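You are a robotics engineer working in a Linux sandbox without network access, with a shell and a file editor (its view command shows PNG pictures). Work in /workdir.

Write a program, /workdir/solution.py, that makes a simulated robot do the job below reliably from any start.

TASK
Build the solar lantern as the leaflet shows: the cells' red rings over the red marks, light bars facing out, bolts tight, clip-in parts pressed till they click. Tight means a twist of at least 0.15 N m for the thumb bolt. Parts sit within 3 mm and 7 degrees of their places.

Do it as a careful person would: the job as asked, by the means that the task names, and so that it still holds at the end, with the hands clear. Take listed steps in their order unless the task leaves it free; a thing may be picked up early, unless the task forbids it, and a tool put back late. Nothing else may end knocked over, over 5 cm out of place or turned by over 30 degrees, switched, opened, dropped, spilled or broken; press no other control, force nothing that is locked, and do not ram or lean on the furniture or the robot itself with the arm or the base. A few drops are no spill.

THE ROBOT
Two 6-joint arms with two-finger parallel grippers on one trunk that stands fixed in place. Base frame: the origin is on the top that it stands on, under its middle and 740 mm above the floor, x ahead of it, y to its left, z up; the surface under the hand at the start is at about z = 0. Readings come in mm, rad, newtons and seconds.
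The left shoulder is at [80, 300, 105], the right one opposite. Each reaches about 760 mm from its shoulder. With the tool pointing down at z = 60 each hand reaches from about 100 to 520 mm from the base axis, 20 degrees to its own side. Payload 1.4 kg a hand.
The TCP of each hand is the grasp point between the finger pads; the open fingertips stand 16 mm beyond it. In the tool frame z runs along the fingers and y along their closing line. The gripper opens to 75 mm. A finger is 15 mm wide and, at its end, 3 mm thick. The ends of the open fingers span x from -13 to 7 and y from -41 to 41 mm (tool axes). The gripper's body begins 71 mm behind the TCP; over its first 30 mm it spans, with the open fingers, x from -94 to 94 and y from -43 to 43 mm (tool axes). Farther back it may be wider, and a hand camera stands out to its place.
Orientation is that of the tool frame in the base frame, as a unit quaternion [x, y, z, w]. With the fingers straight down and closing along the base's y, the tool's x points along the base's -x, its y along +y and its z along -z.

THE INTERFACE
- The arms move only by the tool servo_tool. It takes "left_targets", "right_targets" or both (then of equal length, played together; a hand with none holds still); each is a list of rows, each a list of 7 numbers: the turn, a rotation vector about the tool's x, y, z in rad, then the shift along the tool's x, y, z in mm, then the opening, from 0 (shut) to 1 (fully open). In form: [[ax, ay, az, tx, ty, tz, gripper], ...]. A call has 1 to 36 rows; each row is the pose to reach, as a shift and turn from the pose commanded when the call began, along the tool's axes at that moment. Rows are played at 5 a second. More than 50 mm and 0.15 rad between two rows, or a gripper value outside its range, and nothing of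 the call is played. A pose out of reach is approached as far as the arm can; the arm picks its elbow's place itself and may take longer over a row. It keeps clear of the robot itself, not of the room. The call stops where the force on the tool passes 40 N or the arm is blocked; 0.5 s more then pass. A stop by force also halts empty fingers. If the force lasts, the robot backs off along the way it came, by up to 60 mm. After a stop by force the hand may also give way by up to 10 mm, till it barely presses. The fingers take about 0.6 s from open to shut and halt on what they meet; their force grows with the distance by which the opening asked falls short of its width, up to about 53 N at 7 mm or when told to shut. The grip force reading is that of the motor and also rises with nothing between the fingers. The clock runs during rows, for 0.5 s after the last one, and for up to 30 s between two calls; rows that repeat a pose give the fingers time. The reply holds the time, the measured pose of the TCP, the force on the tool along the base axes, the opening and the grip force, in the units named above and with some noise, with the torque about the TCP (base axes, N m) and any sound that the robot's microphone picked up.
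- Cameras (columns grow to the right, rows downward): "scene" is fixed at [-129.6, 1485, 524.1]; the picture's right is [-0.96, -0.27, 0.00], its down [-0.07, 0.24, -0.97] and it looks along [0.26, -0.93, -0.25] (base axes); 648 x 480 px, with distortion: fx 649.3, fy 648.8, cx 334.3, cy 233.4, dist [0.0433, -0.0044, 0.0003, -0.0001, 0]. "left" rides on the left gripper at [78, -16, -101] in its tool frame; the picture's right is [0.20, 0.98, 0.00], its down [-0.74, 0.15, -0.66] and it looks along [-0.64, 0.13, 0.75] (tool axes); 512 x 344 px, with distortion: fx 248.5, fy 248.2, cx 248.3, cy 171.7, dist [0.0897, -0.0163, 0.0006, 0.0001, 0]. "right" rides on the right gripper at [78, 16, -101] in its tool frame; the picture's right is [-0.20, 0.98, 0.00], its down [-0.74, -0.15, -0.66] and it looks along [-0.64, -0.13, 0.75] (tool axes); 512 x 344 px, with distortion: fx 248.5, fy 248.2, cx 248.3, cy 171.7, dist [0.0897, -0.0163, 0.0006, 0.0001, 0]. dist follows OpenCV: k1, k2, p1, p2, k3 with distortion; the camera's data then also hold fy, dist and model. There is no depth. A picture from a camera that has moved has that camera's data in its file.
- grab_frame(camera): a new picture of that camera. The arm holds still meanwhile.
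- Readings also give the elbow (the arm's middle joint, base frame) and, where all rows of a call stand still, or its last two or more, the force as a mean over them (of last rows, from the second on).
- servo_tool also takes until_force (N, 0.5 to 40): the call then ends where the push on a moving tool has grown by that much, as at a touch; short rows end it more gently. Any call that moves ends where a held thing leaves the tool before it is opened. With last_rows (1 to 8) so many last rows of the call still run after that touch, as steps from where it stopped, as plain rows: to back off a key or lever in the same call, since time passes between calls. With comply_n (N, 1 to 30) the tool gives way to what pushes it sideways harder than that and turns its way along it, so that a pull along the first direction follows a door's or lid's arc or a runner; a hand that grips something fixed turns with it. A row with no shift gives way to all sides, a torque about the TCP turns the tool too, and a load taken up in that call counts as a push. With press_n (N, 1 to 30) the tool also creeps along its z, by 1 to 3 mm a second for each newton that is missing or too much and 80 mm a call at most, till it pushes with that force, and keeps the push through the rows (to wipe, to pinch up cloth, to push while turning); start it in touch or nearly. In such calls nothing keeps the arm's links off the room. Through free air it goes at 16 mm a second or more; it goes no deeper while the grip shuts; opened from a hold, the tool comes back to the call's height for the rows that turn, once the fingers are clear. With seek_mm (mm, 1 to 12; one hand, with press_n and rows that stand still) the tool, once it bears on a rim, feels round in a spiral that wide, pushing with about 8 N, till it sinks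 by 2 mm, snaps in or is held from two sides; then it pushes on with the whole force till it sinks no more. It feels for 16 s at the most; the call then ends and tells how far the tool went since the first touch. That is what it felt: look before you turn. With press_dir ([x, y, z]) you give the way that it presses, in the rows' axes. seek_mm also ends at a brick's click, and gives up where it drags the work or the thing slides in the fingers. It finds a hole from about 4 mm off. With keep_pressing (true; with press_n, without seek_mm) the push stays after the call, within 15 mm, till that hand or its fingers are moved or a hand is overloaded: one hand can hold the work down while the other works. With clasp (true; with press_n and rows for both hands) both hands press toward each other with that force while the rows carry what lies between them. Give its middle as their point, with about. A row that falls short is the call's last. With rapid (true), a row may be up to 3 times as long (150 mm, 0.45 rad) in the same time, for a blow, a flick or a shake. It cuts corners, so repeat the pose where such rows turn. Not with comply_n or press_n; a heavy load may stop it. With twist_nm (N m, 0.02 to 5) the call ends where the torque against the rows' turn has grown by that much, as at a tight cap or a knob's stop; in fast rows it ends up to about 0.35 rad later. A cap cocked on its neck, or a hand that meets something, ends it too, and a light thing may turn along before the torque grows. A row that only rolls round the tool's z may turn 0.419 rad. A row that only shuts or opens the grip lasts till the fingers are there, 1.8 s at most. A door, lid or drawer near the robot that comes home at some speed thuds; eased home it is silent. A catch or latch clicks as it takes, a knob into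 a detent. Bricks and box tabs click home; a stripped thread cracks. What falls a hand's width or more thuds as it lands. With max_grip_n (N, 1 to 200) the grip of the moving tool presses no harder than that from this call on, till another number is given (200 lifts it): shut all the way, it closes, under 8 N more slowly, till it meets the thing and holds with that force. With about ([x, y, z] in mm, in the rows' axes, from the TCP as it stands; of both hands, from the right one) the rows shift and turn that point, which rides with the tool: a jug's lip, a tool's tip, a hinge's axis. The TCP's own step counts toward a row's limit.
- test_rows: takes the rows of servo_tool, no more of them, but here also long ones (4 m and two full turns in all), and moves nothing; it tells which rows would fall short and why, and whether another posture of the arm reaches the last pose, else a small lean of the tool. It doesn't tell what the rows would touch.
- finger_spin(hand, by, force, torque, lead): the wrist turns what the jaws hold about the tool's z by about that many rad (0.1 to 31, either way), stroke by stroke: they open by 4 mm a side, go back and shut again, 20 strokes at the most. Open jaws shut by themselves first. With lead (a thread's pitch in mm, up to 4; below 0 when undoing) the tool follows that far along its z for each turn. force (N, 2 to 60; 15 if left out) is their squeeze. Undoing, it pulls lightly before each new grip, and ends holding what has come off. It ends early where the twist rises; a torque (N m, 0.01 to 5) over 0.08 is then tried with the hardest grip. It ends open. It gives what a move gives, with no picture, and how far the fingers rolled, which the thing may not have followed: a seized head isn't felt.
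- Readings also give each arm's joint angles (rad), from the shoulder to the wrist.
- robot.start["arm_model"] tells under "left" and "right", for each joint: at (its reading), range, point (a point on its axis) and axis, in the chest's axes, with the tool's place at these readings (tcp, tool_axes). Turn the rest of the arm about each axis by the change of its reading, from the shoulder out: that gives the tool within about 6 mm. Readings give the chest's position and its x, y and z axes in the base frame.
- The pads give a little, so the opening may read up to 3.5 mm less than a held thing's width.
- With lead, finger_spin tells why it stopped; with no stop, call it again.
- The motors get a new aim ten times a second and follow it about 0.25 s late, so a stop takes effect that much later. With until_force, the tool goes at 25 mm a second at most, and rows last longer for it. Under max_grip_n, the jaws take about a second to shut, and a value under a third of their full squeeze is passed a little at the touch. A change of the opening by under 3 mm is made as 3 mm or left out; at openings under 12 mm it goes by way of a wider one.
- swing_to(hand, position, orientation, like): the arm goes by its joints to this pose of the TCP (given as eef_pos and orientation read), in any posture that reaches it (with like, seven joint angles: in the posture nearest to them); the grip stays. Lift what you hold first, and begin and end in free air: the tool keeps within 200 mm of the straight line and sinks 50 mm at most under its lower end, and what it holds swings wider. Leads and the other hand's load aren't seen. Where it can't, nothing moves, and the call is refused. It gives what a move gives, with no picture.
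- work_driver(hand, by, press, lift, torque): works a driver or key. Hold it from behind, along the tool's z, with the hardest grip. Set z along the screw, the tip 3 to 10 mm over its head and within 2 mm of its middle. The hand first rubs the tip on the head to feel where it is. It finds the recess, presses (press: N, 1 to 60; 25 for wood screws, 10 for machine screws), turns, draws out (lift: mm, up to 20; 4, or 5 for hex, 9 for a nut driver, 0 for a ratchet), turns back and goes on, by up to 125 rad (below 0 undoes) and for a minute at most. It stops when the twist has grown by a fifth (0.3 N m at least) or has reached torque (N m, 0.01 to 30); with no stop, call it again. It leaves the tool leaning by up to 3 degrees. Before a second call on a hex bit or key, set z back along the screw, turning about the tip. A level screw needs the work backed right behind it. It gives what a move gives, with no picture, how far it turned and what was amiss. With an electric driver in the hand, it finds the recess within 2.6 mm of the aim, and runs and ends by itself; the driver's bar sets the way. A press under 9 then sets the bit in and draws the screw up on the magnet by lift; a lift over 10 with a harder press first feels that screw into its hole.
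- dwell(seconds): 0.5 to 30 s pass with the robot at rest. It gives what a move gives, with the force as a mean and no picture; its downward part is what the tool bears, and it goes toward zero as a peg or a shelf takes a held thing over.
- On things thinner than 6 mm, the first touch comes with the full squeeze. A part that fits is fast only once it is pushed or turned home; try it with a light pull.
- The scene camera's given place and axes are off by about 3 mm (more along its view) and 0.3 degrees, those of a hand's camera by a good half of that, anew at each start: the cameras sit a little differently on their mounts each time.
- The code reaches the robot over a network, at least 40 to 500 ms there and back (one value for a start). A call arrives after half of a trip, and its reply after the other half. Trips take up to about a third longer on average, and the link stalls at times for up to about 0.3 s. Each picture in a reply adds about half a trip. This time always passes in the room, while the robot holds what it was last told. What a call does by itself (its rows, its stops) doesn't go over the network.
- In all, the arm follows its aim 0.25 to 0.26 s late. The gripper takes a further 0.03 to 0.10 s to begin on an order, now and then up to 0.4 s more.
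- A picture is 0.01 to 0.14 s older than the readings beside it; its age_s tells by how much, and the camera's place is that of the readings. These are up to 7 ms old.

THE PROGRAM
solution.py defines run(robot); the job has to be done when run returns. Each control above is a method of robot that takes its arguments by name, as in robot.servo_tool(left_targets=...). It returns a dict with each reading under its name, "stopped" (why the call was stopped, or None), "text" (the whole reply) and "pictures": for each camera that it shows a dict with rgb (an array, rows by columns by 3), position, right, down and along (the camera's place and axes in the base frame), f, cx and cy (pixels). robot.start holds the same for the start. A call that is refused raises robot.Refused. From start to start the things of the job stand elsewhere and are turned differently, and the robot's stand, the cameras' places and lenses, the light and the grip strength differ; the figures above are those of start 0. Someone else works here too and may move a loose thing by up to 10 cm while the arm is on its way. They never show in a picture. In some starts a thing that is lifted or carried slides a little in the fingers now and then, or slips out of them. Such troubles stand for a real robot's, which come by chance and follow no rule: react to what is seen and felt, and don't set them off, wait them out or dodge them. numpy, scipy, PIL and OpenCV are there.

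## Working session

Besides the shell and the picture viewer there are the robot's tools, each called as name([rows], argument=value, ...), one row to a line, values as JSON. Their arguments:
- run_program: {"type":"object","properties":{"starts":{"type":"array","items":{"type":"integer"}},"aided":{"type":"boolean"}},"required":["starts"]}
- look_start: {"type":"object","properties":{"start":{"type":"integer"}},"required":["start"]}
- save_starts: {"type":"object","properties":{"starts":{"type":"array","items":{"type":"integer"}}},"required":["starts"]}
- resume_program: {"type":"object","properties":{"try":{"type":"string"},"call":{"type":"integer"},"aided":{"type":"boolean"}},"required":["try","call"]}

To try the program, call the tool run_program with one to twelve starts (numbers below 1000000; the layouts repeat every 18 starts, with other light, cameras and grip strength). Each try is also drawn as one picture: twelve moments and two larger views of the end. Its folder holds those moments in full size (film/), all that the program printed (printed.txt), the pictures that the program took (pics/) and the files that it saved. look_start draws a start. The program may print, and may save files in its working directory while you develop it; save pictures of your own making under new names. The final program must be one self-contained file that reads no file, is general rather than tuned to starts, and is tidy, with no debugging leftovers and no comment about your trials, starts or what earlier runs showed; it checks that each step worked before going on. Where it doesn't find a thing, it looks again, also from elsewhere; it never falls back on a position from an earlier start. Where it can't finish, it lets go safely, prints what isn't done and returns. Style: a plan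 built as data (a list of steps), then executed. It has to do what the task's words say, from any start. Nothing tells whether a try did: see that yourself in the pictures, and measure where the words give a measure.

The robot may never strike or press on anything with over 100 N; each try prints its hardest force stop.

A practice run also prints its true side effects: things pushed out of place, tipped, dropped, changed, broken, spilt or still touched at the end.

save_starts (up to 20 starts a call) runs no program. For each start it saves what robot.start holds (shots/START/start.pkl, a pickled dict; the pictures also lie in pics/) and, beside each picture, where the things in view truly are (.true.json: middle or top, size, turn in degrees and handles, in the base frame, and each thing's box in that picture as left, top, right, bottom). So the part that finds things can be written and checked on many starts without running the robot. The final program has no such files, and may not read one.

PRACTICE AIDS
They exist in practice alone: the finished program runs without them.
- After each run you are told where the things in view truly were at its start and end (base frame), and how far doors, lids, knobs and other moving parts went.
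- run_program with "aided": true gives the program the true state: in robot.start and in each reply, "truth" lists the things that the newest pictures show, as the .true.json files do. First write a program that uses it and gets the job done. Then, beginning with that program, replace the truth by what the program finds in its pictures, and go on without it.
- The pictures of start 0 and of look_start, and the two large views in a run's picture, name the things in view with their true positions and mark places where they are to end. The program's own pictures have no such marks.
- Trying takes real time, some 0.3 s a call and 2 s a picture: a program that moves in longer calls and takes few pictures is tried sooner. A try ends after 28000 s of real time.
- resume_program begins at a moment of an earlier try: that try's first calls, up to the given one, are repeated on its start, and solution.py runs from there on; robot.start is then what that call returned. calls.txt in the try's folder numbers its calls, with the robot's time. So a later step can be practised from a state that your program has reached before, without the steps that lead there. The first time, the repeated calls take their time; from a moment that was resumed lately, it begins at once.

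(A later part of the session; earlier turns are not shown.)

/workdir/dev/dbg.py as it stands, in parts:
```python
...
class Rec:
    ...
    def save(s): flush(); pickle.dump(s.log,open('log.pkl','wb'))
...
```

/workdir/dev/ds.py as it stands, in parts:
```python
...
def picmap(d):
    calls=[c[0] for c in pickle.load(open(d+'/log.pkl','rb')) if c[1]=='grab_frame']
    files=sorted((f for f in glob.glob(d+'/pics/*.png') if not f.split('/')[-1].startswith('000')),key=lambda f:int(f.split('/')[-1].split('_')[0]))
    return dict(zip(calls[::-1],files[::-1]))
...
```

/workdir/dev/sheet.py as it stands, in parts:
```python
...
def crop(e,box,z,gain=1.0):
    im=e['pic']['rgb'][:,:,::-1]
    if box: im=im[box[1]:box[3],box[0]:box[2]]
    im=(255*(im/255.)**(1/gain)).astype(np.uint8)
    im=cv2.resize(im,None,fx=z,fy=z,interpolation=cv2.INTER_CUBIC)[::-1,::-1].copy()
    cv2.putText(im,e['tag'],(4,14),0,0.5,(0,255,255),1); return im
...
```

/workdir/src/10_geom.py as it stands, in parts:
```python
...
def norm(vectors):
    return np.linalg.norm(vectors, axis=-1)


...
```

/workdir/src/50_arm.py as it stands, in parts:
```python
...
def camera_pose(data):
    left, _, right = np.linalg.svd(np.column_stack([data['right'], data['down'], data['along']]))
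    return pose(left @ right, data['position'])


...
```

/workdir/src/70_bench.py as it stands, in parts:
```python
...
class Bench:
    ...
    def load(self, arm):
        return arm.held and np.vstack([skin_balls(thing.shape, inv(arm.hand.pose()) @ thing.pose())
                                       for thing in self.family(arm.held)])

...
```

View /tmp/end052_0.png

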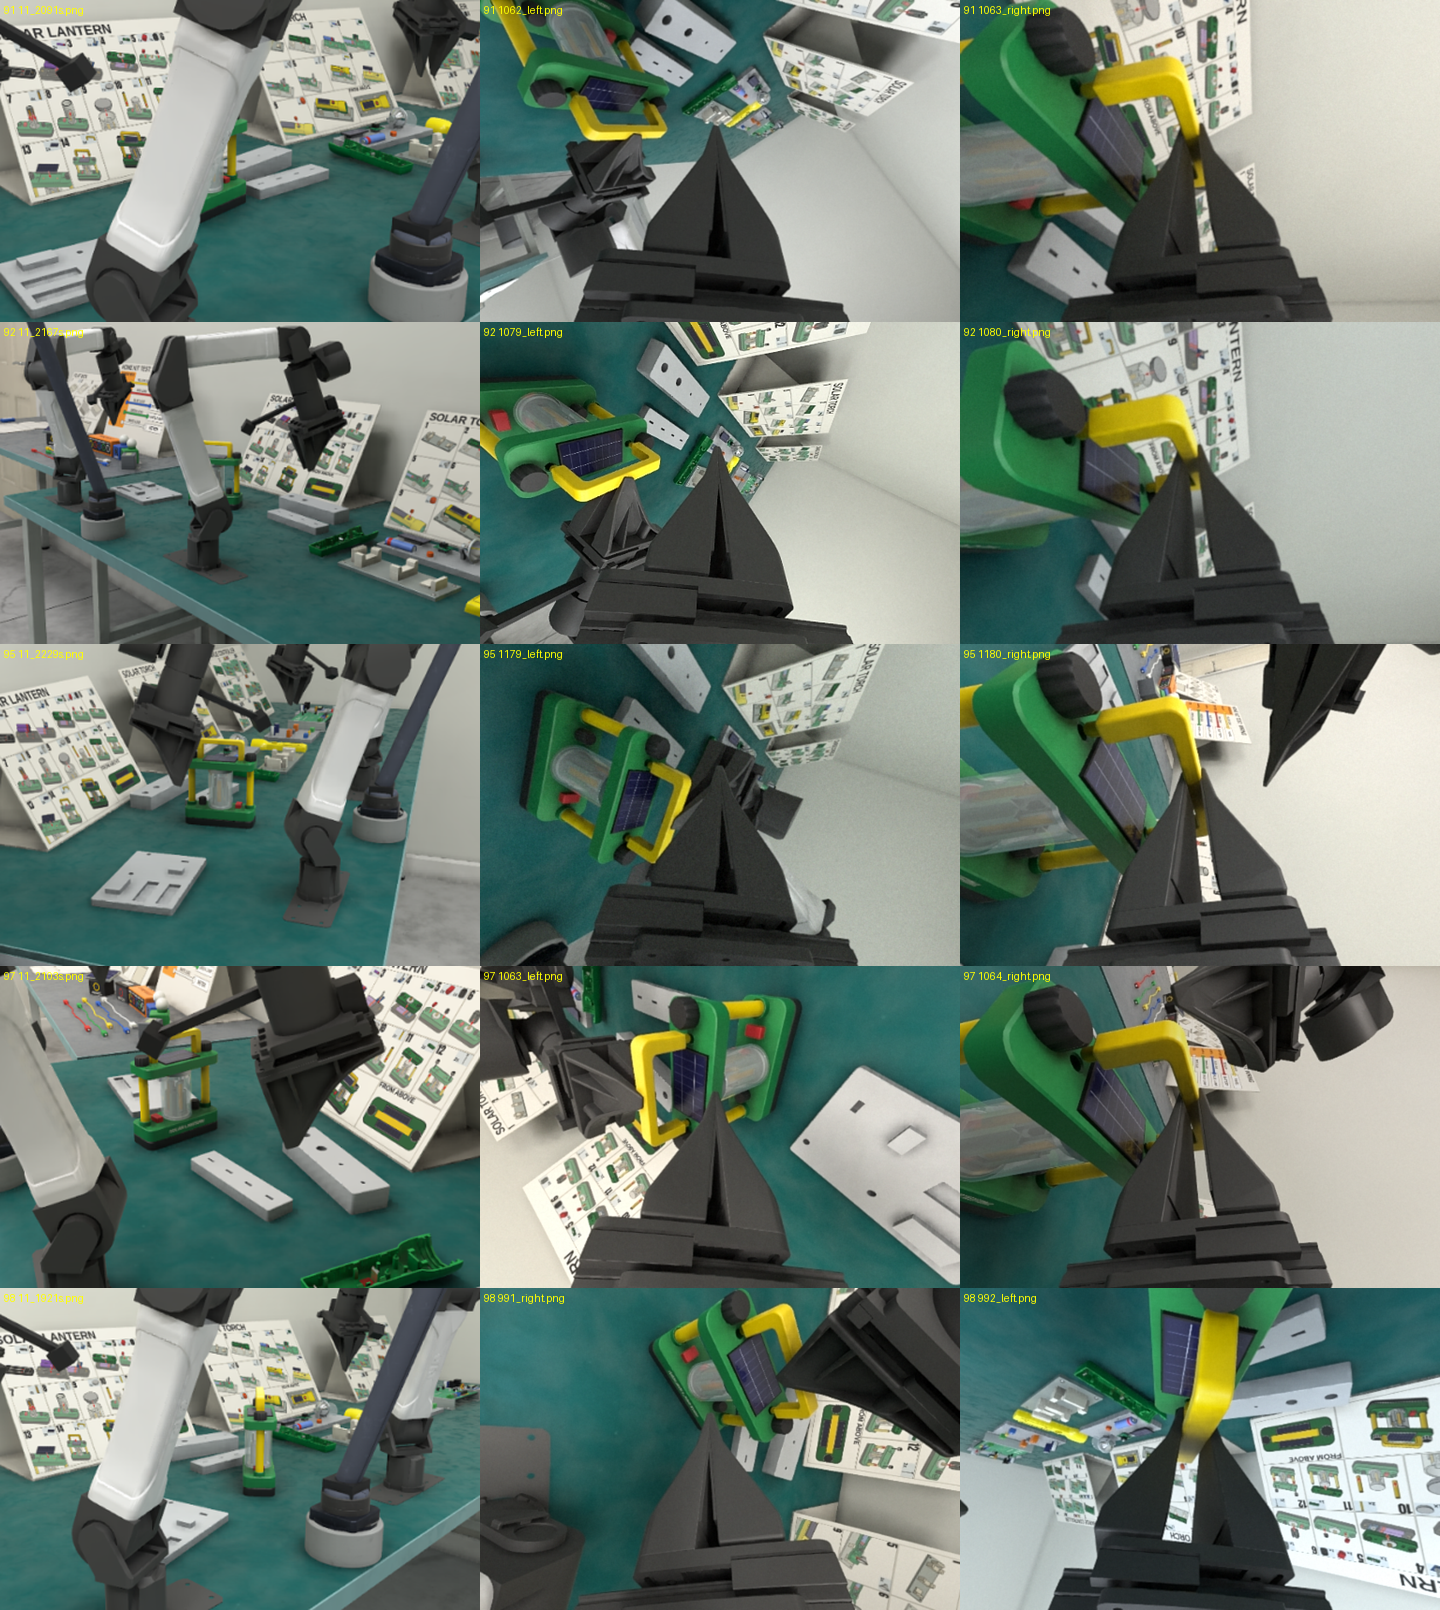

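View /tmp/end052_1.png

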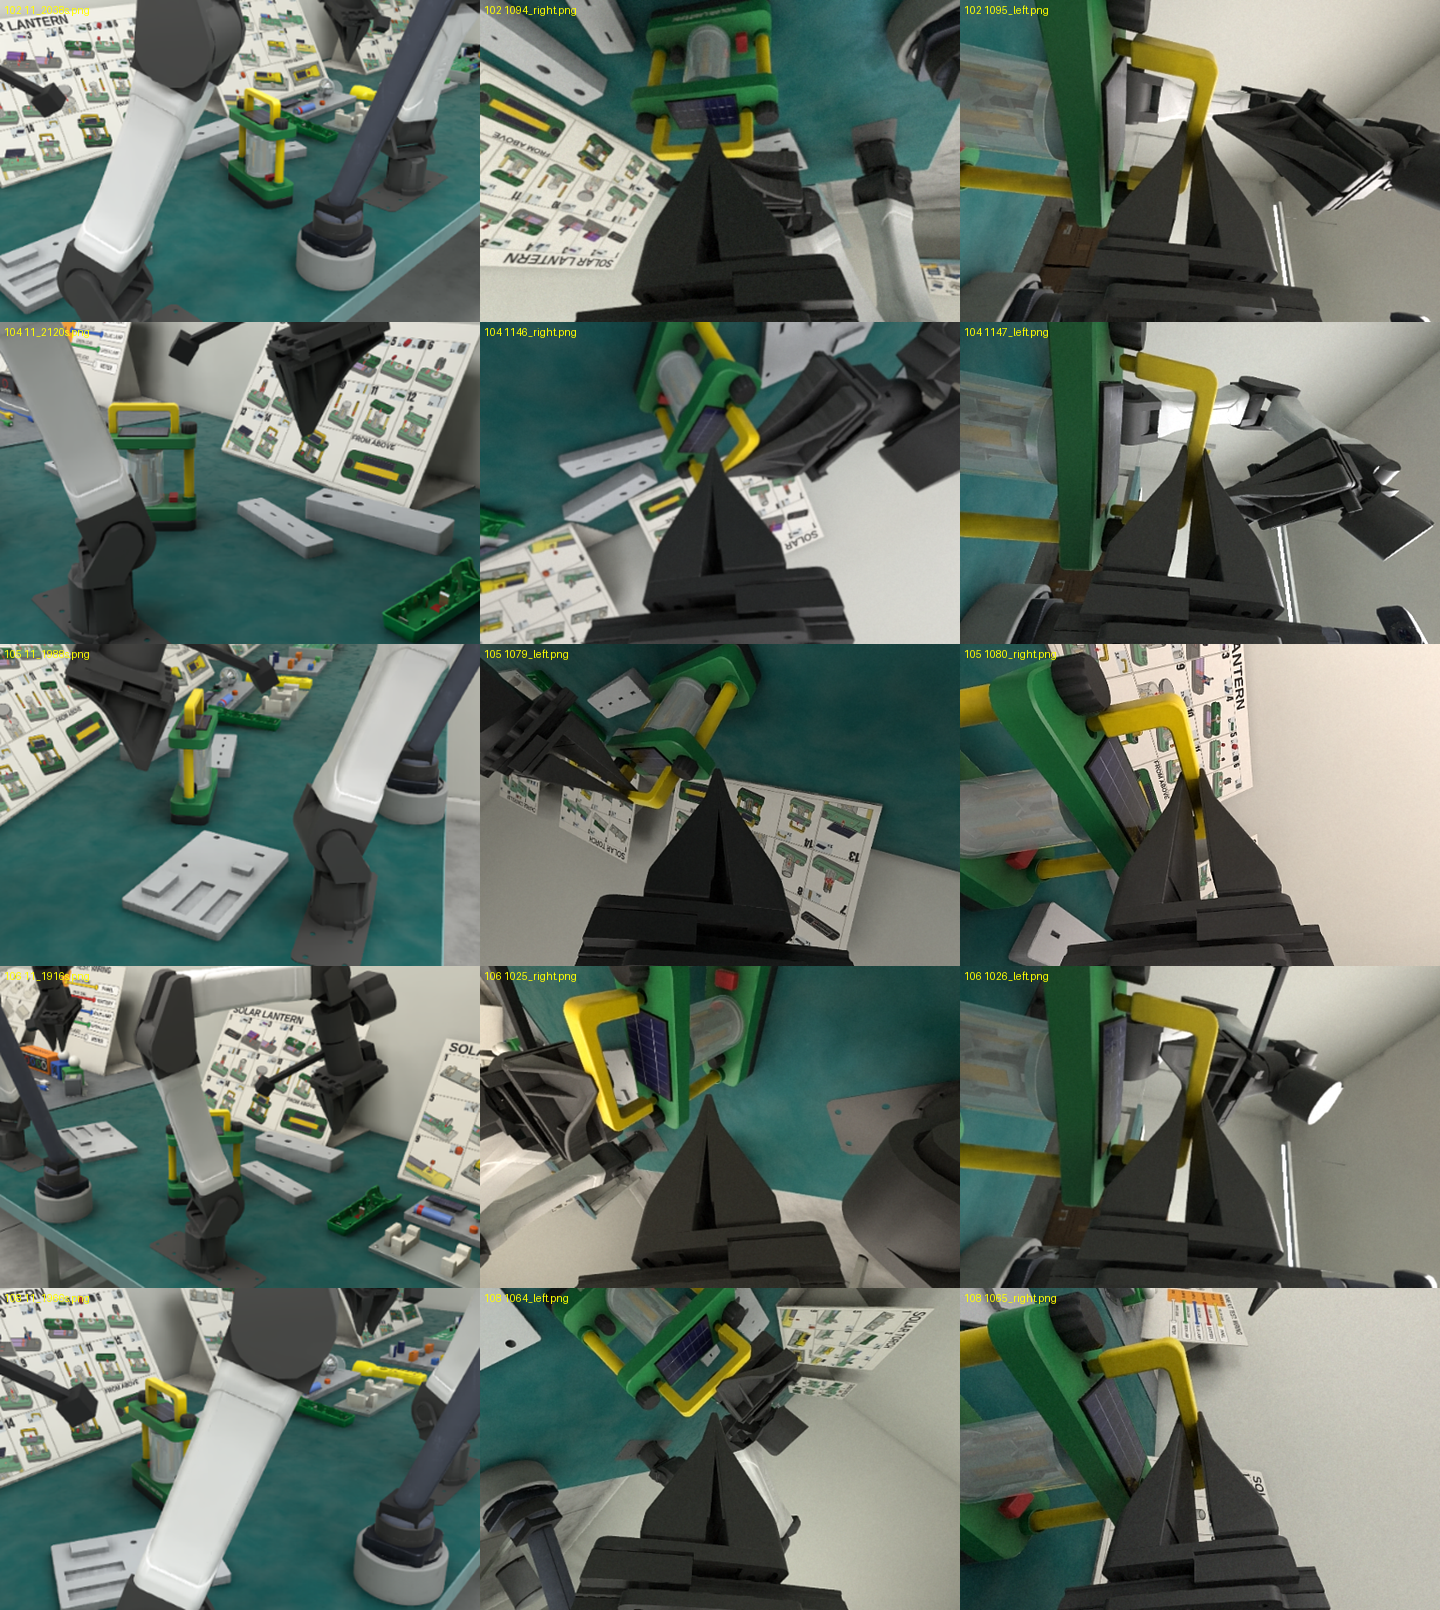

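```bash
cd /workdir; python - <<'P'
from PIL import Image, ImageDraw
import glob
C={97:(300,205),102:(372,205),104:(283,200),106:(325,220),108:(293,205),98:(372,205)}
im=Image.new('RGB',(3*480,2*480))
for i,(s,(x,y)) in enumerate(C.items()):
    a=Image.open(sorted(glob.glob(f'runs/052_start{s}/film/*'))[-1]).convert('RGB')
    if s==97: y=175
    a=a.crop((x-60,y-60,x+60,y+60)).resize((480,480),Image.LANCZOS); ImageDraw.Draw(a).text((4,4),str(s),fill=(255,255,0))
    im.paste(a,(i%3*480,i//3*480))
im.save('/tmp/h052.png')
P
cat src/80_plan.py; sed -n 1,230p src/83_fitting.py; sed -n 110,400p src/85_build.py; cat src/90_run.py
```

```text
# ---------------------------------------------------------------- the plan

# seat: the part's pose in the foot's frame. entry, clip: the heights over the seat at which it first meets what takes it
# and at which its clip stops it. drop: how far over the seat it may be let go. press: the push that sends it home, in N.
Step = namedtuple('Step', 'name kind host seat entry clip drop press')
# twist: in N m, with a margin over the 0.15 that counts as tight.
Tighten = namedtuple('Tighten', 'name host twist')
PLAN = [
    Step('first cell', 'cell', 'foot', shift(CELL_X, CELL_YS[0], 14.7), 9, 5, 3, 16),
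    Step('second cell', 'cell', 'foot', shift(CELL_X, CELL_YS[1], 14.7), 9, 5, 3, 16),
    Step('dimmer board', 'board', 'foot', shift(38, 0, 12.2), 3, 0, 1, 8),
    Step('deck', 'deck', 'foot', shift(0, 0, 15), 31, 0, 0, 8),
    Step('port stopper', 'stopper', 'deck', shift(-38, 0, 29.6), 5.8, 2.3, 0, 22),
    Step('dimmer knob', 'knob', 'deck', shift(38, 0, 36.5), 9.7, 2, 0, 22),
    Step('lamp core', 'core', 'deck', shift(0, 0, 39.7), 14.3, 0, 0, 8),
    *[Step(f'light bar {k + 1}', 'bar', 'lamp core', rot_z(90 * k) @ shift(0, -11.05, 44), 33.7, 0, 22, 0) for k in range(4)],
    Step('globe', 'globe', 'deck', shift(0, 0, 35.4), 60.6, 0, 0, 0),
    Step('mirror disc', 'disc', 'globe', shift(0, 0, 100.4), 9, 0, 4, 0),
    *[Step(f'pillar {k + 1}', 'pillar', 'deck', shift(x, 0, 35.4), 7.7, 0, 0, 0) for k, x in enumerate(BOLT_XS)],
    Step('roof', 'roof', 'deck', shift(0, 0, 117.5), 6, 0, 0, 8),
    *[Step(f'thumb bolt {k + 1}', 'bolt', 'roof', shift(x, 0, 12), 121.5, 0, 0, 0) for k, x in enumerate(BOLT_XS)],
    *[Tighten(f'tightening thumb bolt {k}', f'thumb bolt {k}', 0.2) for k in (1, 2)],
    Step('solar panel', 'panel', 'roof', shift(0, 0, 131.9), 1.6, 1, 5, 22),
    Step('handle', 'handle', 'roof', shift(0, 0, 133.5), 7.6, 2, 3, 22),
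]
# ---------------------------------------------------------------- fitting a held part

SEARCH = [0.55 * np.sqrt(k) * np.array([np.cos(2.4 * k), np.sin(2.4 * k)]) for k in range(15)]
LET_GO = spread_of(0.7, 0.7, 3, 2, 2, 2)
# A part bears on something once so many strokes in a row (halts) have taken it down by less than least. It is then lifted
# for the next try, whose aim makes up for a share of how far it went aside.
Touch = namedtuple('Touch', 'stroke least halts lift share')
FIRM, LIGHT = Touch(8.5, 5, 1, 2.5, 0.2), Touch(3, 1.4, 2, 4, 0)
FELT_KINDS = ('stopper', 'knob')  # too small for the hand's own camera to tell how far out they sit


class Fitting:
    """A held part on its way into its seat. Heights are those of the part over its seat."""

    def __init__(self, builder, step, move):
        self.builder, self.step, self.move = builder, step, move
        self.arm, self.part = move.arm, move.arm.held
        self.heard = len(builder.sounds)
        self.twin = nearest_twin(step.kind, builder.goal(step), move.place.tool @ self.part.local)
        self.host, host_seat = builder.placed[step.host]
        self.seat = inv(host_seat) @ builder.seat_of(step) @ self.twin
        self.askew = 0.0
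        self.eyes = builder.begun[step.name].eyes if step.name in builder.begun else []  # where the other hand looked from
        self.aloft = move.place.extra > step.clip + 4  # the fingers have no room to lead the part all the way

    def goal(self):
        return self.builder.goal(self.step) @ self.twin

    def tool(self, height, aside=(0, 0)):
        return shift(*aside, height) @ self.goal() @ rot_z(self.askew) @ inv(self.part.local)

    def offset(self):
        return self.part.pose()[:3, 3] - self.goal()[:3, 3]

    def clicked(self):
        return self.step.clip > 0 and self.builder.sounds[self.heard:][-1:] == ['snap']

    def doubt(self):
        """How unsure the place of the part over its seat is, sideways, in mm."""
        rows = self.part.pose()[:2, :3]
        doubt = self.builder.belief.doubt(self.part, self.host)[:3, :3]
        return np.sqrt(np.linalg.eigvalsh(rows @ doubt @ rows.T)[-1])

    def sight(self, helper):
        """Looks at the part and at the lantern with both hands' cameras."""
        builder, arm, part = self.builder, self.arm, self.part
        view = builder.snap(arm)
        for each in (view, helper) if helper else (view,):
            builder.see_lantern(each, self.step)
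        builder.see_held(view, part, helper)
        slid = twist_of(part.local @ arm.hold)
        if builder.read_details([view, helper or view], part) or norm(slid[:3]) > 5 or abs(slid[4]) > 8 * DEG:
            self.withdraw()
            raise Setback(f'the {part.kind} does not lie in the fingers as planned')

    def withdraw(self):
        self.arm.slide_to(raised(self.arm.hand.pose(), max(self.step.entry + 12 - self.offset()[2], 1)), 5)

    def sight_anew(self):
        """Like sight, with the other hand's camera at a place unlike its last ones."""
        part, helper = self.part, self.arm.other
        end = spread_over(part.shape.skin[part.shape.skin[:, 2] < part.shape.low[2] + 50], 20)
        points = np.vstack([apply(part.pose(), end), apply(raised(self.goal(), self.step.entry - 10), end)])
        unlike = self.eyes[-2:] or [self.arm.camera.pose()[:3, 3]]
        view = self.builder.view_of(helper, points, pitch=30, unlike=unlike, facing=part.facing())
        self.eyes.append(helper.camera.pose()[:3, 3])
        self.sight(view)

    def approach(self):
        builder, arm, entry = self.builder, self.arm, self.step.entry
        if not builder.travel(arm, arm.joints_for(self.tool(entry + 12))):
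            raise Setback('no way to the lantern')
        for _ in range(3):
            self.sight_anew()
            if self.doubt() < 0.8:
                break
        arm.slide_to(self.tool(entry + 4), 4)
        self.sight(builder.snap(arm.other))

    def touch_at(self, height):
        """The loose roof sways on its pillars under a bolt that is pressed on it, till the bolt is well inside."""
        return LIGHT if self.step.kind == 'bolt' and height > self.step.entry - 14 else FIRM

    def draw_roof_back(self):
        """From now on the bolt is aimed at where its hole should be, and takes a roof that has swayed along."""
        deck, seat = self.host.homes[-1]
        if norm((self.host.local - seat)[:2, 3]) > 1.5:
            self.host.put(deck, seat, IN_SEAT)

    def lower(self, aside, lowest):
        """Lets the part down in short strokes till it bears on something. Gives its height there."""
        height, halts = self.offset()[2], 0
        while True:
            touch = self.touch_at(height)
            if self.step.kind == 'bolt' and height < self.step.entry - 7:
                self.draw_roof_back()
            self.arm.slide_to(self.tool(max(height - touch.stroke, lowest - (3.5 if self.aloft else 5)), aside), 2.2, free=False)
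            before, height = height, self.offset()[2]
            halts = halts + 1 if height > before - touch.least else 0
            if height <= lowest or halts >= touch.halts:
                return height

    def learn_height(self, height):
        """The part bears on the rim of its seat at a believed height, which tells how it sits in the fingers."""
        part, miss = self.part, self.step.entry - height
        up, ray = part.pose()[2, :3], unit(apply(inv(part.pose()), self.arm.camera.pose()[:3, 3]))
        part.loosen(block_diag(miss ** 2 * np.outer(ray, ray), np.zeros((3, 3))))
        self.builder.belief.learn(part, self.host, inv(self.host.pose()) @ raised(part.pose(), miss),
                                  block_diag(np.outer(up, up) / 0.7 ** 2, np.zeros((3, 3))))

    def feel(self):
        """Sets the part on the rim beside its seat."""
        entry, aside = self.step.entry, 4.5 * self.builder.foot.pose()[:2, 1]
        self.arm.slide_to(self.tool(entry + 5, aside), 3)
        height = self.lower(aside, entry - 6)
        if abs(height - entry) < 5:
            self.learn_height(height)
        self.arm.slide_to(raised(self.arm.hand.pose(), 5), 3)

    def astray(self):
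        """A bar can go down outside its slot without meeting anything."""
        return self.step.kind == 'bar' and self.offset() @ self.part.facing() > 1.3

    def insert(self):
        """Tries one spot after another, wherever the part catches, till it is down as far as it goes without force."""
        step, arm = self.step, self.arm
        lowest = max(self.move.place.extra, step.clip)
        lowest += np.clip((step.entry - lowest) / 2, 1.5, 4 if step.clip or self.aloft else 2.5)
        caught, drift = step.entry, np.zeros(2)
        if step.kind in FELT_KINDS:
            self.feel()
        for count, spot in enumerate(SEARCH):
            aside = spot - np.clip(drift, -2, 2)
            if LOOKS[step.kind].turns and count > 1:
                self.askew = (-1) ** count * 0.2 * norm(spot) / norm(self.part.shape.high[:2]) / DEG
            touch = self.touch_at(caught)
            arm.slide_to(self.tool(caught + touch.lift, aside), 3)
            if count % 4 == 3:
                self.sight_anew()
            elif count and touch is LIGHT:
                self.sight(self.builder.snap(arm.other))
            arm.home_on(self.tool(caught + touch.lift, aside), 0.6, 1)
            caught = self.lower(aside, lowest)
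            drift = 0.6 * drift + touch.share * (self.offset()[:2] - aside)
            if self.astray():
                caught = step.entry
            elif caught <= max(lowest, 1.15 * step.drop) or self.clicked():
                return
            elif step.kind in ('bar', 'bolt') and count == 0 and 2.6 < abs(caught - step.entry) < 6.5:
                self.learn_height(caught)
                caught = self.offset()[2]
        self.withdraw()
        raise Setback(f'the {step.kind} does not go in')

    def hover(self):
        """Where the fingers cannot lead a part into its seat, they hold it over it, just clear of touching."""
        height, aside = self.lower((0, 0), 0) + 1.5, np.zeros(2)
        self.arm.slide_to(self.tool(height + 1), 2)
        self.sight(self.builder.snap(self.arm.other))
        for count in range(24):
            if norm(self.offset()[:2]) < 0.45 + 0.025 * count and -1 < self.offset()[2] - height < 2:
                break
            self.arm.slide_to(self.tool(height + 5, aside), 3)
            self.arm.slide_to(self.tool(height + 0.3, aside), 2, free=False)
            aside -= 0.35 * self.offset()[:2]

    def release(self):
        builder, step, arm, part, move = self.builder, self.step, self.arm, self.part, self.move
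        if step.press and move.place.extra <= 0.7 * step.clip:
            for force in (step.press, step.press + 6) if step.clip else (step.press,):
                if not self.clicked():
                    builder.push(arm, force, apply(part.local, part.shape.low * EZ))
        part.put(self.host, self.seat, LET_GO)
        builder.let_go(arm, move.place.opening, move.back)

    def inspect(self, afresh):
        """Looks at the part where it should sit, from elsewhere too if need be. Tells whether it was seen."""
        builder, part = self.builder, self.part
        arms = [self.arm, self.arm.other]
        eyes, scores = [arm.camera.pose()[:3, 3] for arm in arms if afresh], [0]
        for count, arm in enumerate(2 * arms):
            points = apply(part.pose(), spread_over(part.shape.skin, 30))
            stay = count < 2 and not afresh
            view = builder.snap(arm) if stay else builder.view_of(arm, points, pitch=35, unlike=eyes, facing=part.facing())
            if view:
                eyes.append(view.camera()[:3, 3])
                try:
                    builder.see_lantern(view, self.step)
                    scores.append(builder.eyes.observe(view, part, 0.38) or 0)
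                except Setback:
                    builder.recover()
            if count and max(scores) > 0.5:
                break
        return max(scores) > (0.48 if self.step.kind == 'bar' else 0.38) and self.offset()[2] > -4

    def misfit(self):
        """How far the part is beside its seat, and how high over it at the most."""
        shifts = apply(self.part.pose(), self.part.shape.skin) - apply(self.goal(), self.part.shape.skin)
        return norm(self.offset()[:2]), max(self.offset()[2], 0.7 * shifts[:, 2].max())

    def secure(self):
        """Presses the part till it clicks or sits. If two looks show it askew, it has to be taken up again."""
        builder, step, part = self.builder, self.step, self.part
        pokes, doubted = 0, False
        while not self.clicked():
            seen = self.inspect(doubted)
            beside, over = self.misfit()
            if seen and beside < 2.8 and over < 2.4 and not step.clip:
                return
            if seen and step.press and pokes < 3 and beside < (2.1 if step.clip else 4) - 0.5 * pokes:
                builder.poke(apply(part.pose(), part.shape.high * EZ), step.press + 4 * pokes)
                part.loosen(LET_GO)
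                pokes += 1
            elif not doubted:
                part.put(self.host, self.seat, 2 * LET_GO)
                doubted = True
            elif seen:
                raise Setback(f'the {part.kind} does not sit right')
            else:
                builder.lose(part)
                raise Setback(f'the {part.kind} is not in its place')
        part.put(self.host, self.seat, IN_SEAT)

    def came_home(self):
        """Whether the part has been found in its seat after a setback."""
        return self.part.known and self.part.parent is self.host and self.misfit()[0] < 2

    def finish(self):
        self.secure()
        self.part.built = True
        ways = [*LAYS.get(part.kind, ()), *part.looks.rests, UPRIGHT]
        for (clear, drop), way in itertools.product(((18, 0), (10, 6), (6, 24)), ways + [way @ HALF_TURN for way in ways]):
            lay = lying(part.shape, way)
            frames, costs = free_spots(room, part.shape, lay, SPARE_PLACES, range(0, 360, 30), clear)
            rows = np.argsort(costs + norm(frames[:, :2, 3] - arm.base[:2, 3] - (260, 0)) / 150)
            for batch in np.array_split(frames[rows[:240]], 4) if len(rows) > 4 else ():
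                move = self.plan_held(arm, Place(room, part.kind, batch @ lay, 22 + drop, drop))
                if move:
                    self.lay_down(move)
                    return self.examine(part, [])
        raise Trouble(f'there is no place to put the {part.kind} down')

    def free_hands(self):
        for arm in self.arms:
            if arm.held:
                self.put_aside(arm)

    def stand_foot(self, steps):
        self.free_hands()
        if self.shove(self.foot):
            raise Setback('the foot had to be pushed')
        sites, costs = self.rate_sites(steps)
        costs[0] -= 4
        for row in np.argsort(costs)[:12]:
            if row == 0 or self.set_down(self.foot, sites[row]):
                return

    def relay(self, part, step, direct):
        """Lays a part down elsewhere or on another face, so that a hand can take it the way that its step needs.

        If that cannot be done directly, the part is first laid where more grasps are possible."""
        grasps = some_grasps(part.kind)
        pick, place = self.pick_of(part), self.place_of(step, part)
        picks, places = (np.array([grasps.cost + end_costs(end, arm, grasps) for arm in self.arms]) for end in (pick, place))
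        lays = [lying(part.shape, way) for way in LAYS.get(part.kind, part.looks.rests[:1])]
        if direct:
            return any(self.set_down(part, goal) for goal in self.waystations(part, grasps, lays, picks, places, place))
        onward = np.full(len(grasps.cost), np.inf)
        for lay in lays:
            last = table_grasps(self.arms[0], part.kind, grasps, settled(part.shape, lay)) + places.min(0)
            onward = np.minimum(onward, table_grasps(self.arms[0], part.kind, grasps, lay) + last.min())
        now = settled(part.shape, pose(part.pose()[:3, :3]))
        onward[np.isfinite(picks).any(0)] = np.inf
        return any(self.set_down(part, goal) for goal in self.waystations(part, grasps, [now], picks, [grasps.cost + onward] * 2))

    def waystations(self, part, grasps, lays, picks, places, place=None):
        """Poses on the bench that suit both the grasps that bring a part and those that take it on, the best first."""
        room, options = self.room(part), []
        for number, lay in enumerate(lays):
            frames, costs = free_spots(room, part.shape, lay, SPARE_PLACES, range(0, 360, 30), 18)
            rows = np.argsort(costs + norm(frames[:, :2, 3] - part.middle()[:2]) / 300)[:360]
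            frames, costs = frames[rows], costs[rows] + number ** 2
            for end, way in ((picks, lay), (places, settled(part.shape, lay))):
                costs += np.min([spot_costs(arm, part.kind, grasps, own, frames, way, [], 22)
                                 for arm, own in zip(self.arms, end)], 0)
            options += [(cost, frame @ lay) for cost, frame in zip(costs, frames) if np.isfinite(cost)]
        for _, goal in sorted(options, key=lambda option: option[0])[:40]:
            pick = Pick(room, part.kind, settled(part.shape, goal), 22)
            onward = grasps._replace(cost=np.min(places, 0))
            if plan_move(self.arms, onward, pick, place):
                yield goal

    def shove(self, part):
        """Pushes or rakes a part that no hand can take to where one can. Tells whether it did."""
        room, grasps = self.room(part), some_grasps(part.kind)
        if part.parent or plan_move(self.arms, grasps, self.pick_of(part), None):
            return False
        for start, stroke, goal in shoves(part, self.eyes.dice):
            if room.gaps(skin_balls(part.shape, raised(goal, 1))[None], floor=False) < 8:
                continue
            cost, arm, first, last = min((plan_shove(self.room(), room, arm, start + EZ, stroke) for arm in self.arms),
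                                         key=lambda plan: plan[0])
            if (cost < 8 and plan_move(self.arms, grasps, Pick(room, part.kind, goal, 22), None, 12)
                    and self.travel(arm, arm.joints_for(raised(first, 14)), 0)):
                arm.slide_to(raised(first, 6), 3)
                arm.slide_to(raised(last, 6), 5, free=False)
                arm.slide_to(raised(shift(*-4 * unit(stroke)) @ arm.hand.pose(), 30), 8)
                part.local = goal
                self.lose(part)
                return True
        return False

    def place_of(self, step, part):
        return Place(self.room(part), step.kind, [self.goal(step)], step.entry + 12, step.drop)

    def plan_step(self, step):
        """The best part for a step and the way to bring it; a part that has left its holder comes first."""
        parts = [part for part in self.things if part.kind == step.kind and not part.built]
        if not any(part.known for part in parts) and not any(self.locate(self.root_of(part)) for part in parts):
            raise Trouble(f'the {step.kind} is not to be found')
        parts = [part for part in parts if part.known]
        parts = [part for part in parts if self.root_of(part).kind not in SEATS] or parts
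        best = parts[0], None
        for part in parts:
            limit = best[1].cost - 0.5 if best[1] else np.inf
            move = plan_move(self.arms, grasps_of(step.kind), self.pick_of(part), self.place_of(step, part), limit)
            best = (part, move) if move else best
        return best

    def plan_giving(self, part, step):
        """A way to take a part so that it comes to its place by being handed over once, or else twice."""
        pick, place = self.pick_of(part), self.place_of(step, part)
        gives, takes = ({arm: grasps_for(end, arm, part.kind) for arm in self.arms} for end in (pick, place))
        for twice, arm in itertools.product((False, True), self.arms):
            onward = giving_grasps(arm.other, part.kind, takes[arm]) if twice else takes[arm.other]
            for row, _ in meetings(self.room(part), arm, part.kind, gives[arm], onward)[:3]:
                move = plan_move([arm], Grasps(*[column[[row]] for column in gives[arm]]), pick, None)
                if move:
                    return move
        return None

    def pass_on(self, arm, step):
        """Gets a held part into a grip that suits its step, by handing it over once or twice. Gives the move, or None."""
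        part, place = arm.held, self.place_of(step, arm.held)
        move = self.hand_over(arm, grasps_for(place, arm.other, part.kind), place)
        if not move:
            takes = grasps_for(place, arm, part.kind)
            move = self.hand_over(arm, giving_grasps(arm.other, part.kind, takes)) and self.hand_over(arm.other, takes, place)
        return move

    def fetch(self, step):
        """Gets a part for a step into a hand, in a grip that suits the step. Gives the move."""
        for arm in self.arms:
            if arm.held and arm.held.kind == step.kind:
                arm.chances -= 1
                move = arm.chances >= 0 and self.plan_held(arm, self.place_of(step, arm.held))
                move = move or (step.kind in TALL_KINDS and self.pass_on(arm, step))
                if move:
                    return move
                break
        in_vain = False
        for _ in range(7):
            self.free_hands()
            part, move = self.plan_step(step)
            if move:
                self.take(part, move)
                return move
            if self.relay(part, step, direct=True) or (in_vain and self.relay(part, step, direct=False)):
                continue
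            move = self.plan_giving(part, step)
            if move:
                self.take(part, move)
                move = self.pass_on(move.arm, step)
                if move:
                    return move
                in_vain = True
            elif part.tried:
                part.tried = []
            elif not (self.relay(part, step, direct=False) or self.shove(part)):
                break
        raise Trouble(f'no hand can bring the {step.kind} to its place')

    def do(self, step):
        if isinstance(step, Tighten):
            Screwing(self, step).run()
        elif step.name in self.begun and self.begun[step.name].came_home():
            self.begun.pop(step.name).finish()
        else:
            self.begun[step.name] = Fitting(self, step, self.fetch(step))
            self.begun[step.name].run()

    def mend(self, plan):
        """While fewer clips hold than have been fitted, presses their parts once more, the last first."""
        clips = [step for step in plan if isinstance(step, Step) and step.clip and step.name in self.placed]
        for step in clips[::-1]:
            if self.sounds.count('snap') - self.sounds.count('pop') < len(clips):
                part = self.placed[step.name][0]
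                self.poke(apply(part.pose(), part.shape.high * EZ), step.press + 4)

    def recover(self):
        """Looks for whatever has been lost."""
        for thing in self.things:
            if thing.missed and thing.known and not thing.parent:
                self.lose(thing)
            if not thing.known and thing.parent is None and not thing.sought:
                self.locate(thing)
                thing.sought = True
        if not self.foot.known and not self.locate(self.foot):
            raise Trouble('the foot is not to be found')

    def attempt(self, name, action, *arguments):
        """Tells whether an action went through without a setback."""
        if self.setbacks[name] > 8:
            raise Trouble(f'{name} failed time after time')
        try:
            self.recover()
            action(*arguments)
        except (Setback, self.robot.Refused, ValueError) as setback:  # the last comes of a pose far out of reach
            print(f'{name}: {setback}; trying again', flush=True)
            for arm in self.arms:
                arm.adrift |= not isinstance(setback, Setback)
            self.setbacks[name] += 1
            return False
        return True

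    def undone(self, plan):
        return [step for step in plan if step.name not in self.placed]

    def build(self, plan):
        self.survey()
        while not self.attempt('standing the foot', self.stand_foot, plan):
            pass
        while steps := self.undone(plan):
            heard = len(self.sounds)
            self.attempt(steps[0].name, self.do, steps[0])
            if 'pop' in self.sounds[heard:]:
                self.attempt('pressing the clips', self.mend, plan)

    def stand_back(self):
        """Lays down what the hands still hold, and takes them clear."""
        for arm in self.arms:
            with contextlib.suppress(Setback, Trouble, self.robot.Refused):
                if arm.held:
                    self.put_aside(arm)
        for arm in 2 * self.arms:
            with contextlib.suppress(Setback):
                self.park(arm)
def run(robot):
    builder = Builder(robot)
    try:
        builder.build(PLAN)
    except (Trouble, Setback, robot.Refused) as trouble:
        print(f'Stopped: {trouble}')
    builder.stand_back()
    undone = [step.name for step in builder.undone(PLAN)]
    print('Not done: ' + ', '.join(undone) if undone else 'The lantern is built.')
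```

View /tmp/h052.png

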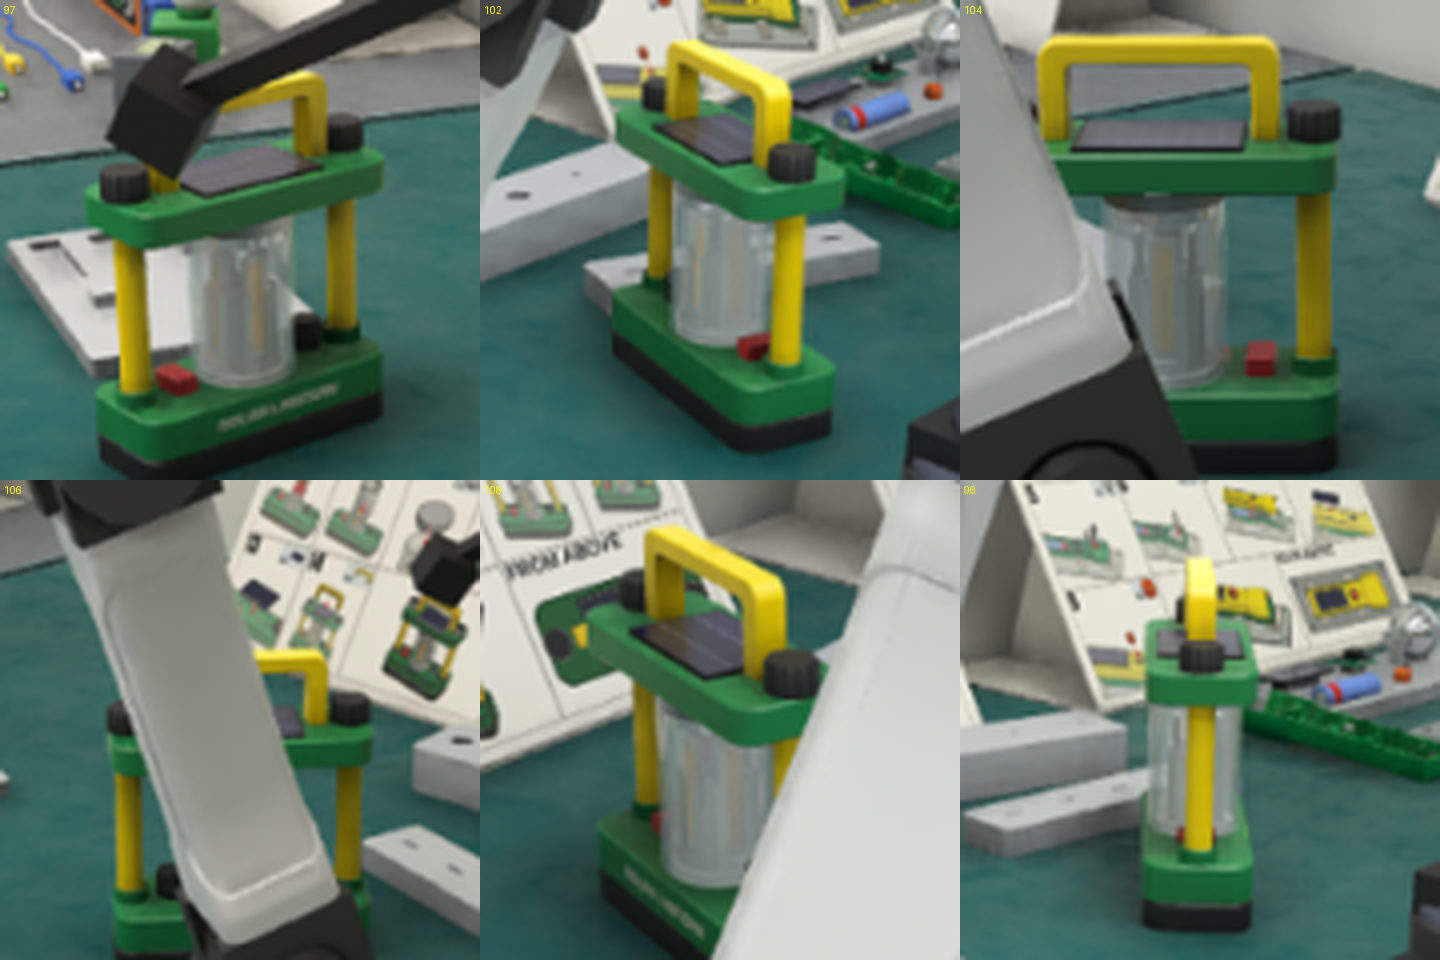

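```bash
cd /workdir; cat > dev/cells.py <<'P'
"""Top-down views of the foot from a run's own pictures: empty, and with its cells."""
import sys, glob, json, re
import numpy as np, cv2
def pics(d):
    return sorted(glob.glob(d+'/pics/*.png'),key=lambda p:int(p.split('/')[-1].split('_')[0]))
def top(f,x,y,yaw,z=12):
    c=json.load(open(f[:-4]+'.json'))
    R=np.array([c['right'],c['down'],c['along']]); p=np.array(c['position'])
    u,v=np.meshgrid(np.arange(-90,90,.6),np.arange(45,-45,-.6)); a=np.radians(yaw)
    P=np.stack([x+u*np.cos(a)-v*np.sin(a),y+u*np.sin(a)+v*np.cos(a),0*u+z],-1)
    q=(P-p)@R.T
    if q[...,2].min()<20: return None
    n=q[...,:2]/q[...,2:]; r=(n**2).sum(-1,keepdims=True); k=c['dist']; n=n*(1+k[0]*r+k[1]*r*r)
    m=(n*c['f']+[c['cx'],c['cy']]).astype(np.float32); im=cv2.imread(f)
    inside=((m>0)&(m<im.shape[1::-1])).all(-1).mean()
    if inside<.85: return None
    e=p-[x,y,z]
    return cv2.remap(im,m[...,0],m[...,1],cv2.INTER_CUBIC), e[2]/np.linalg.norm(e)
rows=[]
for s,x,y,yaw in eval(sys.argv[2]):
    out=[]
    for f in pics(f'runs/{sys.argv[1]}_start{s}')[:95]:
        t=top(f,x,y,yaw)
        if t is None: continue
        h=cv2.cvtColor(t[0],cv2.COLOR_BGR2HSV).astype(int)[25:-25,30:-30]
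        purple=((h[...,0]>125)&(h[...,0]<155)&(h[...,1]>70)&(h[...,2]>50)).mean()
        red=(((h[...,0]<8)|(h[...,0]>172))&(h[...,1]>110)&(h[...,2]>40)).mean()
        dark=(h[...,1]<70).mean()
        out.append((f,t[0],purple,red,dark,t[1]))
    full=sorted(out,key=lambda o:-(o[2]+3*o[3])*o[5]**2*(o[2]>.05))[:2]
    empty=sorted([o for o in out if o[2]<.03 and o[4]>.5 and out.index(o)<min(out.index(k) for k in full)] if 0 else [o for o in out if o[2]<.03 and o[4]>.5 and int(o[0].split('/')[-1].split('_')[0])<int(full[0][0].split('/')[-1].split('_')[0])],key=lambda o:-o[3])[:2]
    row=[]
    for o in (empty+2*[None])[:2]+full:
        im=np.zeros((150,300,3),np.uint8) if o is None else np.clip(255*(o[1]/255.)**.7,0,255).astype(np.uint8)
        if o: cv2.putText(im,f"{s} {o[0].split('/')[-1]}",(2,12),0,.4,(0,255,255))
        row.append(im)
    rows.append(np.hstack(row))
cv2.imwrite('/tmp/cells.png',np.vstack(rows))
P
cat runs/052_start91/pics/1063_right.json | head -c 600; echo
python dev/cells.py 052 "[(91,365,-6,101),(92,349,29,-58),(95,310,40,7),(97,284,30,16),(98,255,-126,-48),(102,230,-113,-18),(104,239,-111,141),(105,313,90,103),(106,215,-145,142),(108,341,29,163)]"; ls runs/052_start92/film
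```

```text
{"position": [266.6, 70.0, 192.9], "right": [0.0294, -0.203, 0.9788], "down": [-0.6817, -0.7203, -0.1289], "along": [0.7311, -0.6633, -0.1595], "f": 248.5, "cx": 248.3, "cy": 171.7, "fy": 248.2, "dist": [0.0897, -0.0163, 0.0006, 0.0001, 0], "model": "radial", "age_s": 0.026}
00_0s.png
01_55s.png
02_155s.png
03_242s.png
04_338s.png
05_538s.png
06_742s.png
07_1086s.png
08_1281s.png
09_1582s.png
10_1848s.png
11_2167s.png
```

View /tmp/cells.png

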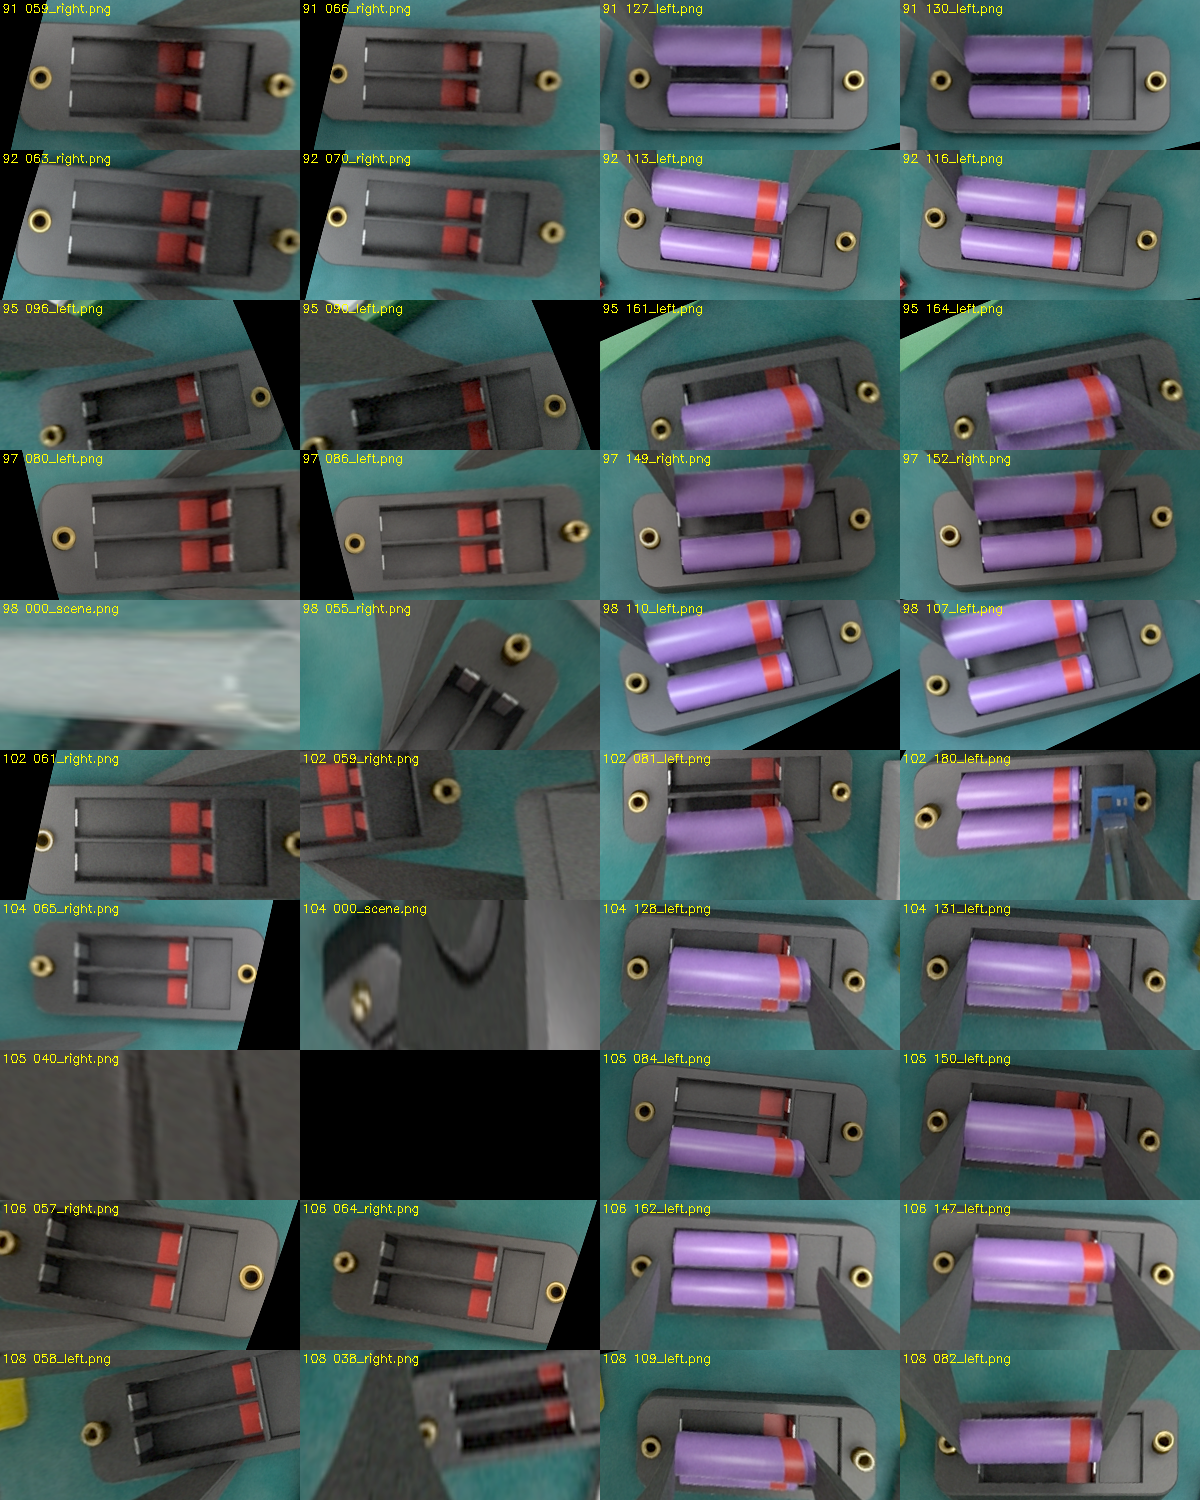

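```bash
cd /workdir; python - <<'P'
from PIL import Image, ImageDraw
import glob
def sheet(s,lo,hi,out,n=4,w=384):
    pics=[p for p in sorted(glob.glob(f'runs/052_start{s}/pics/*.png'),key=lambda p:int(p.split('/')[-1].split('_')[0])) if lo<=int(p.split('/')[-1].split('_')[0])<=hi]
    h=w*344//512
    im=Image.new('RGB',(n*w,-(-len(pics)//n)*h))
    for i,p in enumerate(pics):
        a=Image.open(p).convert('RGB').resize((w,h)); ImageDraw.Draw(a).text((3,3),p.split('/')[-1],fill=(255,255,0)); im.paste(a,(i%n*w,i//n*h))
    im.save(out); print(len(pics))
sheet(102,135,183,'/tmp/a.png')
sheet(92,385,560,'/tmp/b.png',7,230)
P
```

```text
12
55
```

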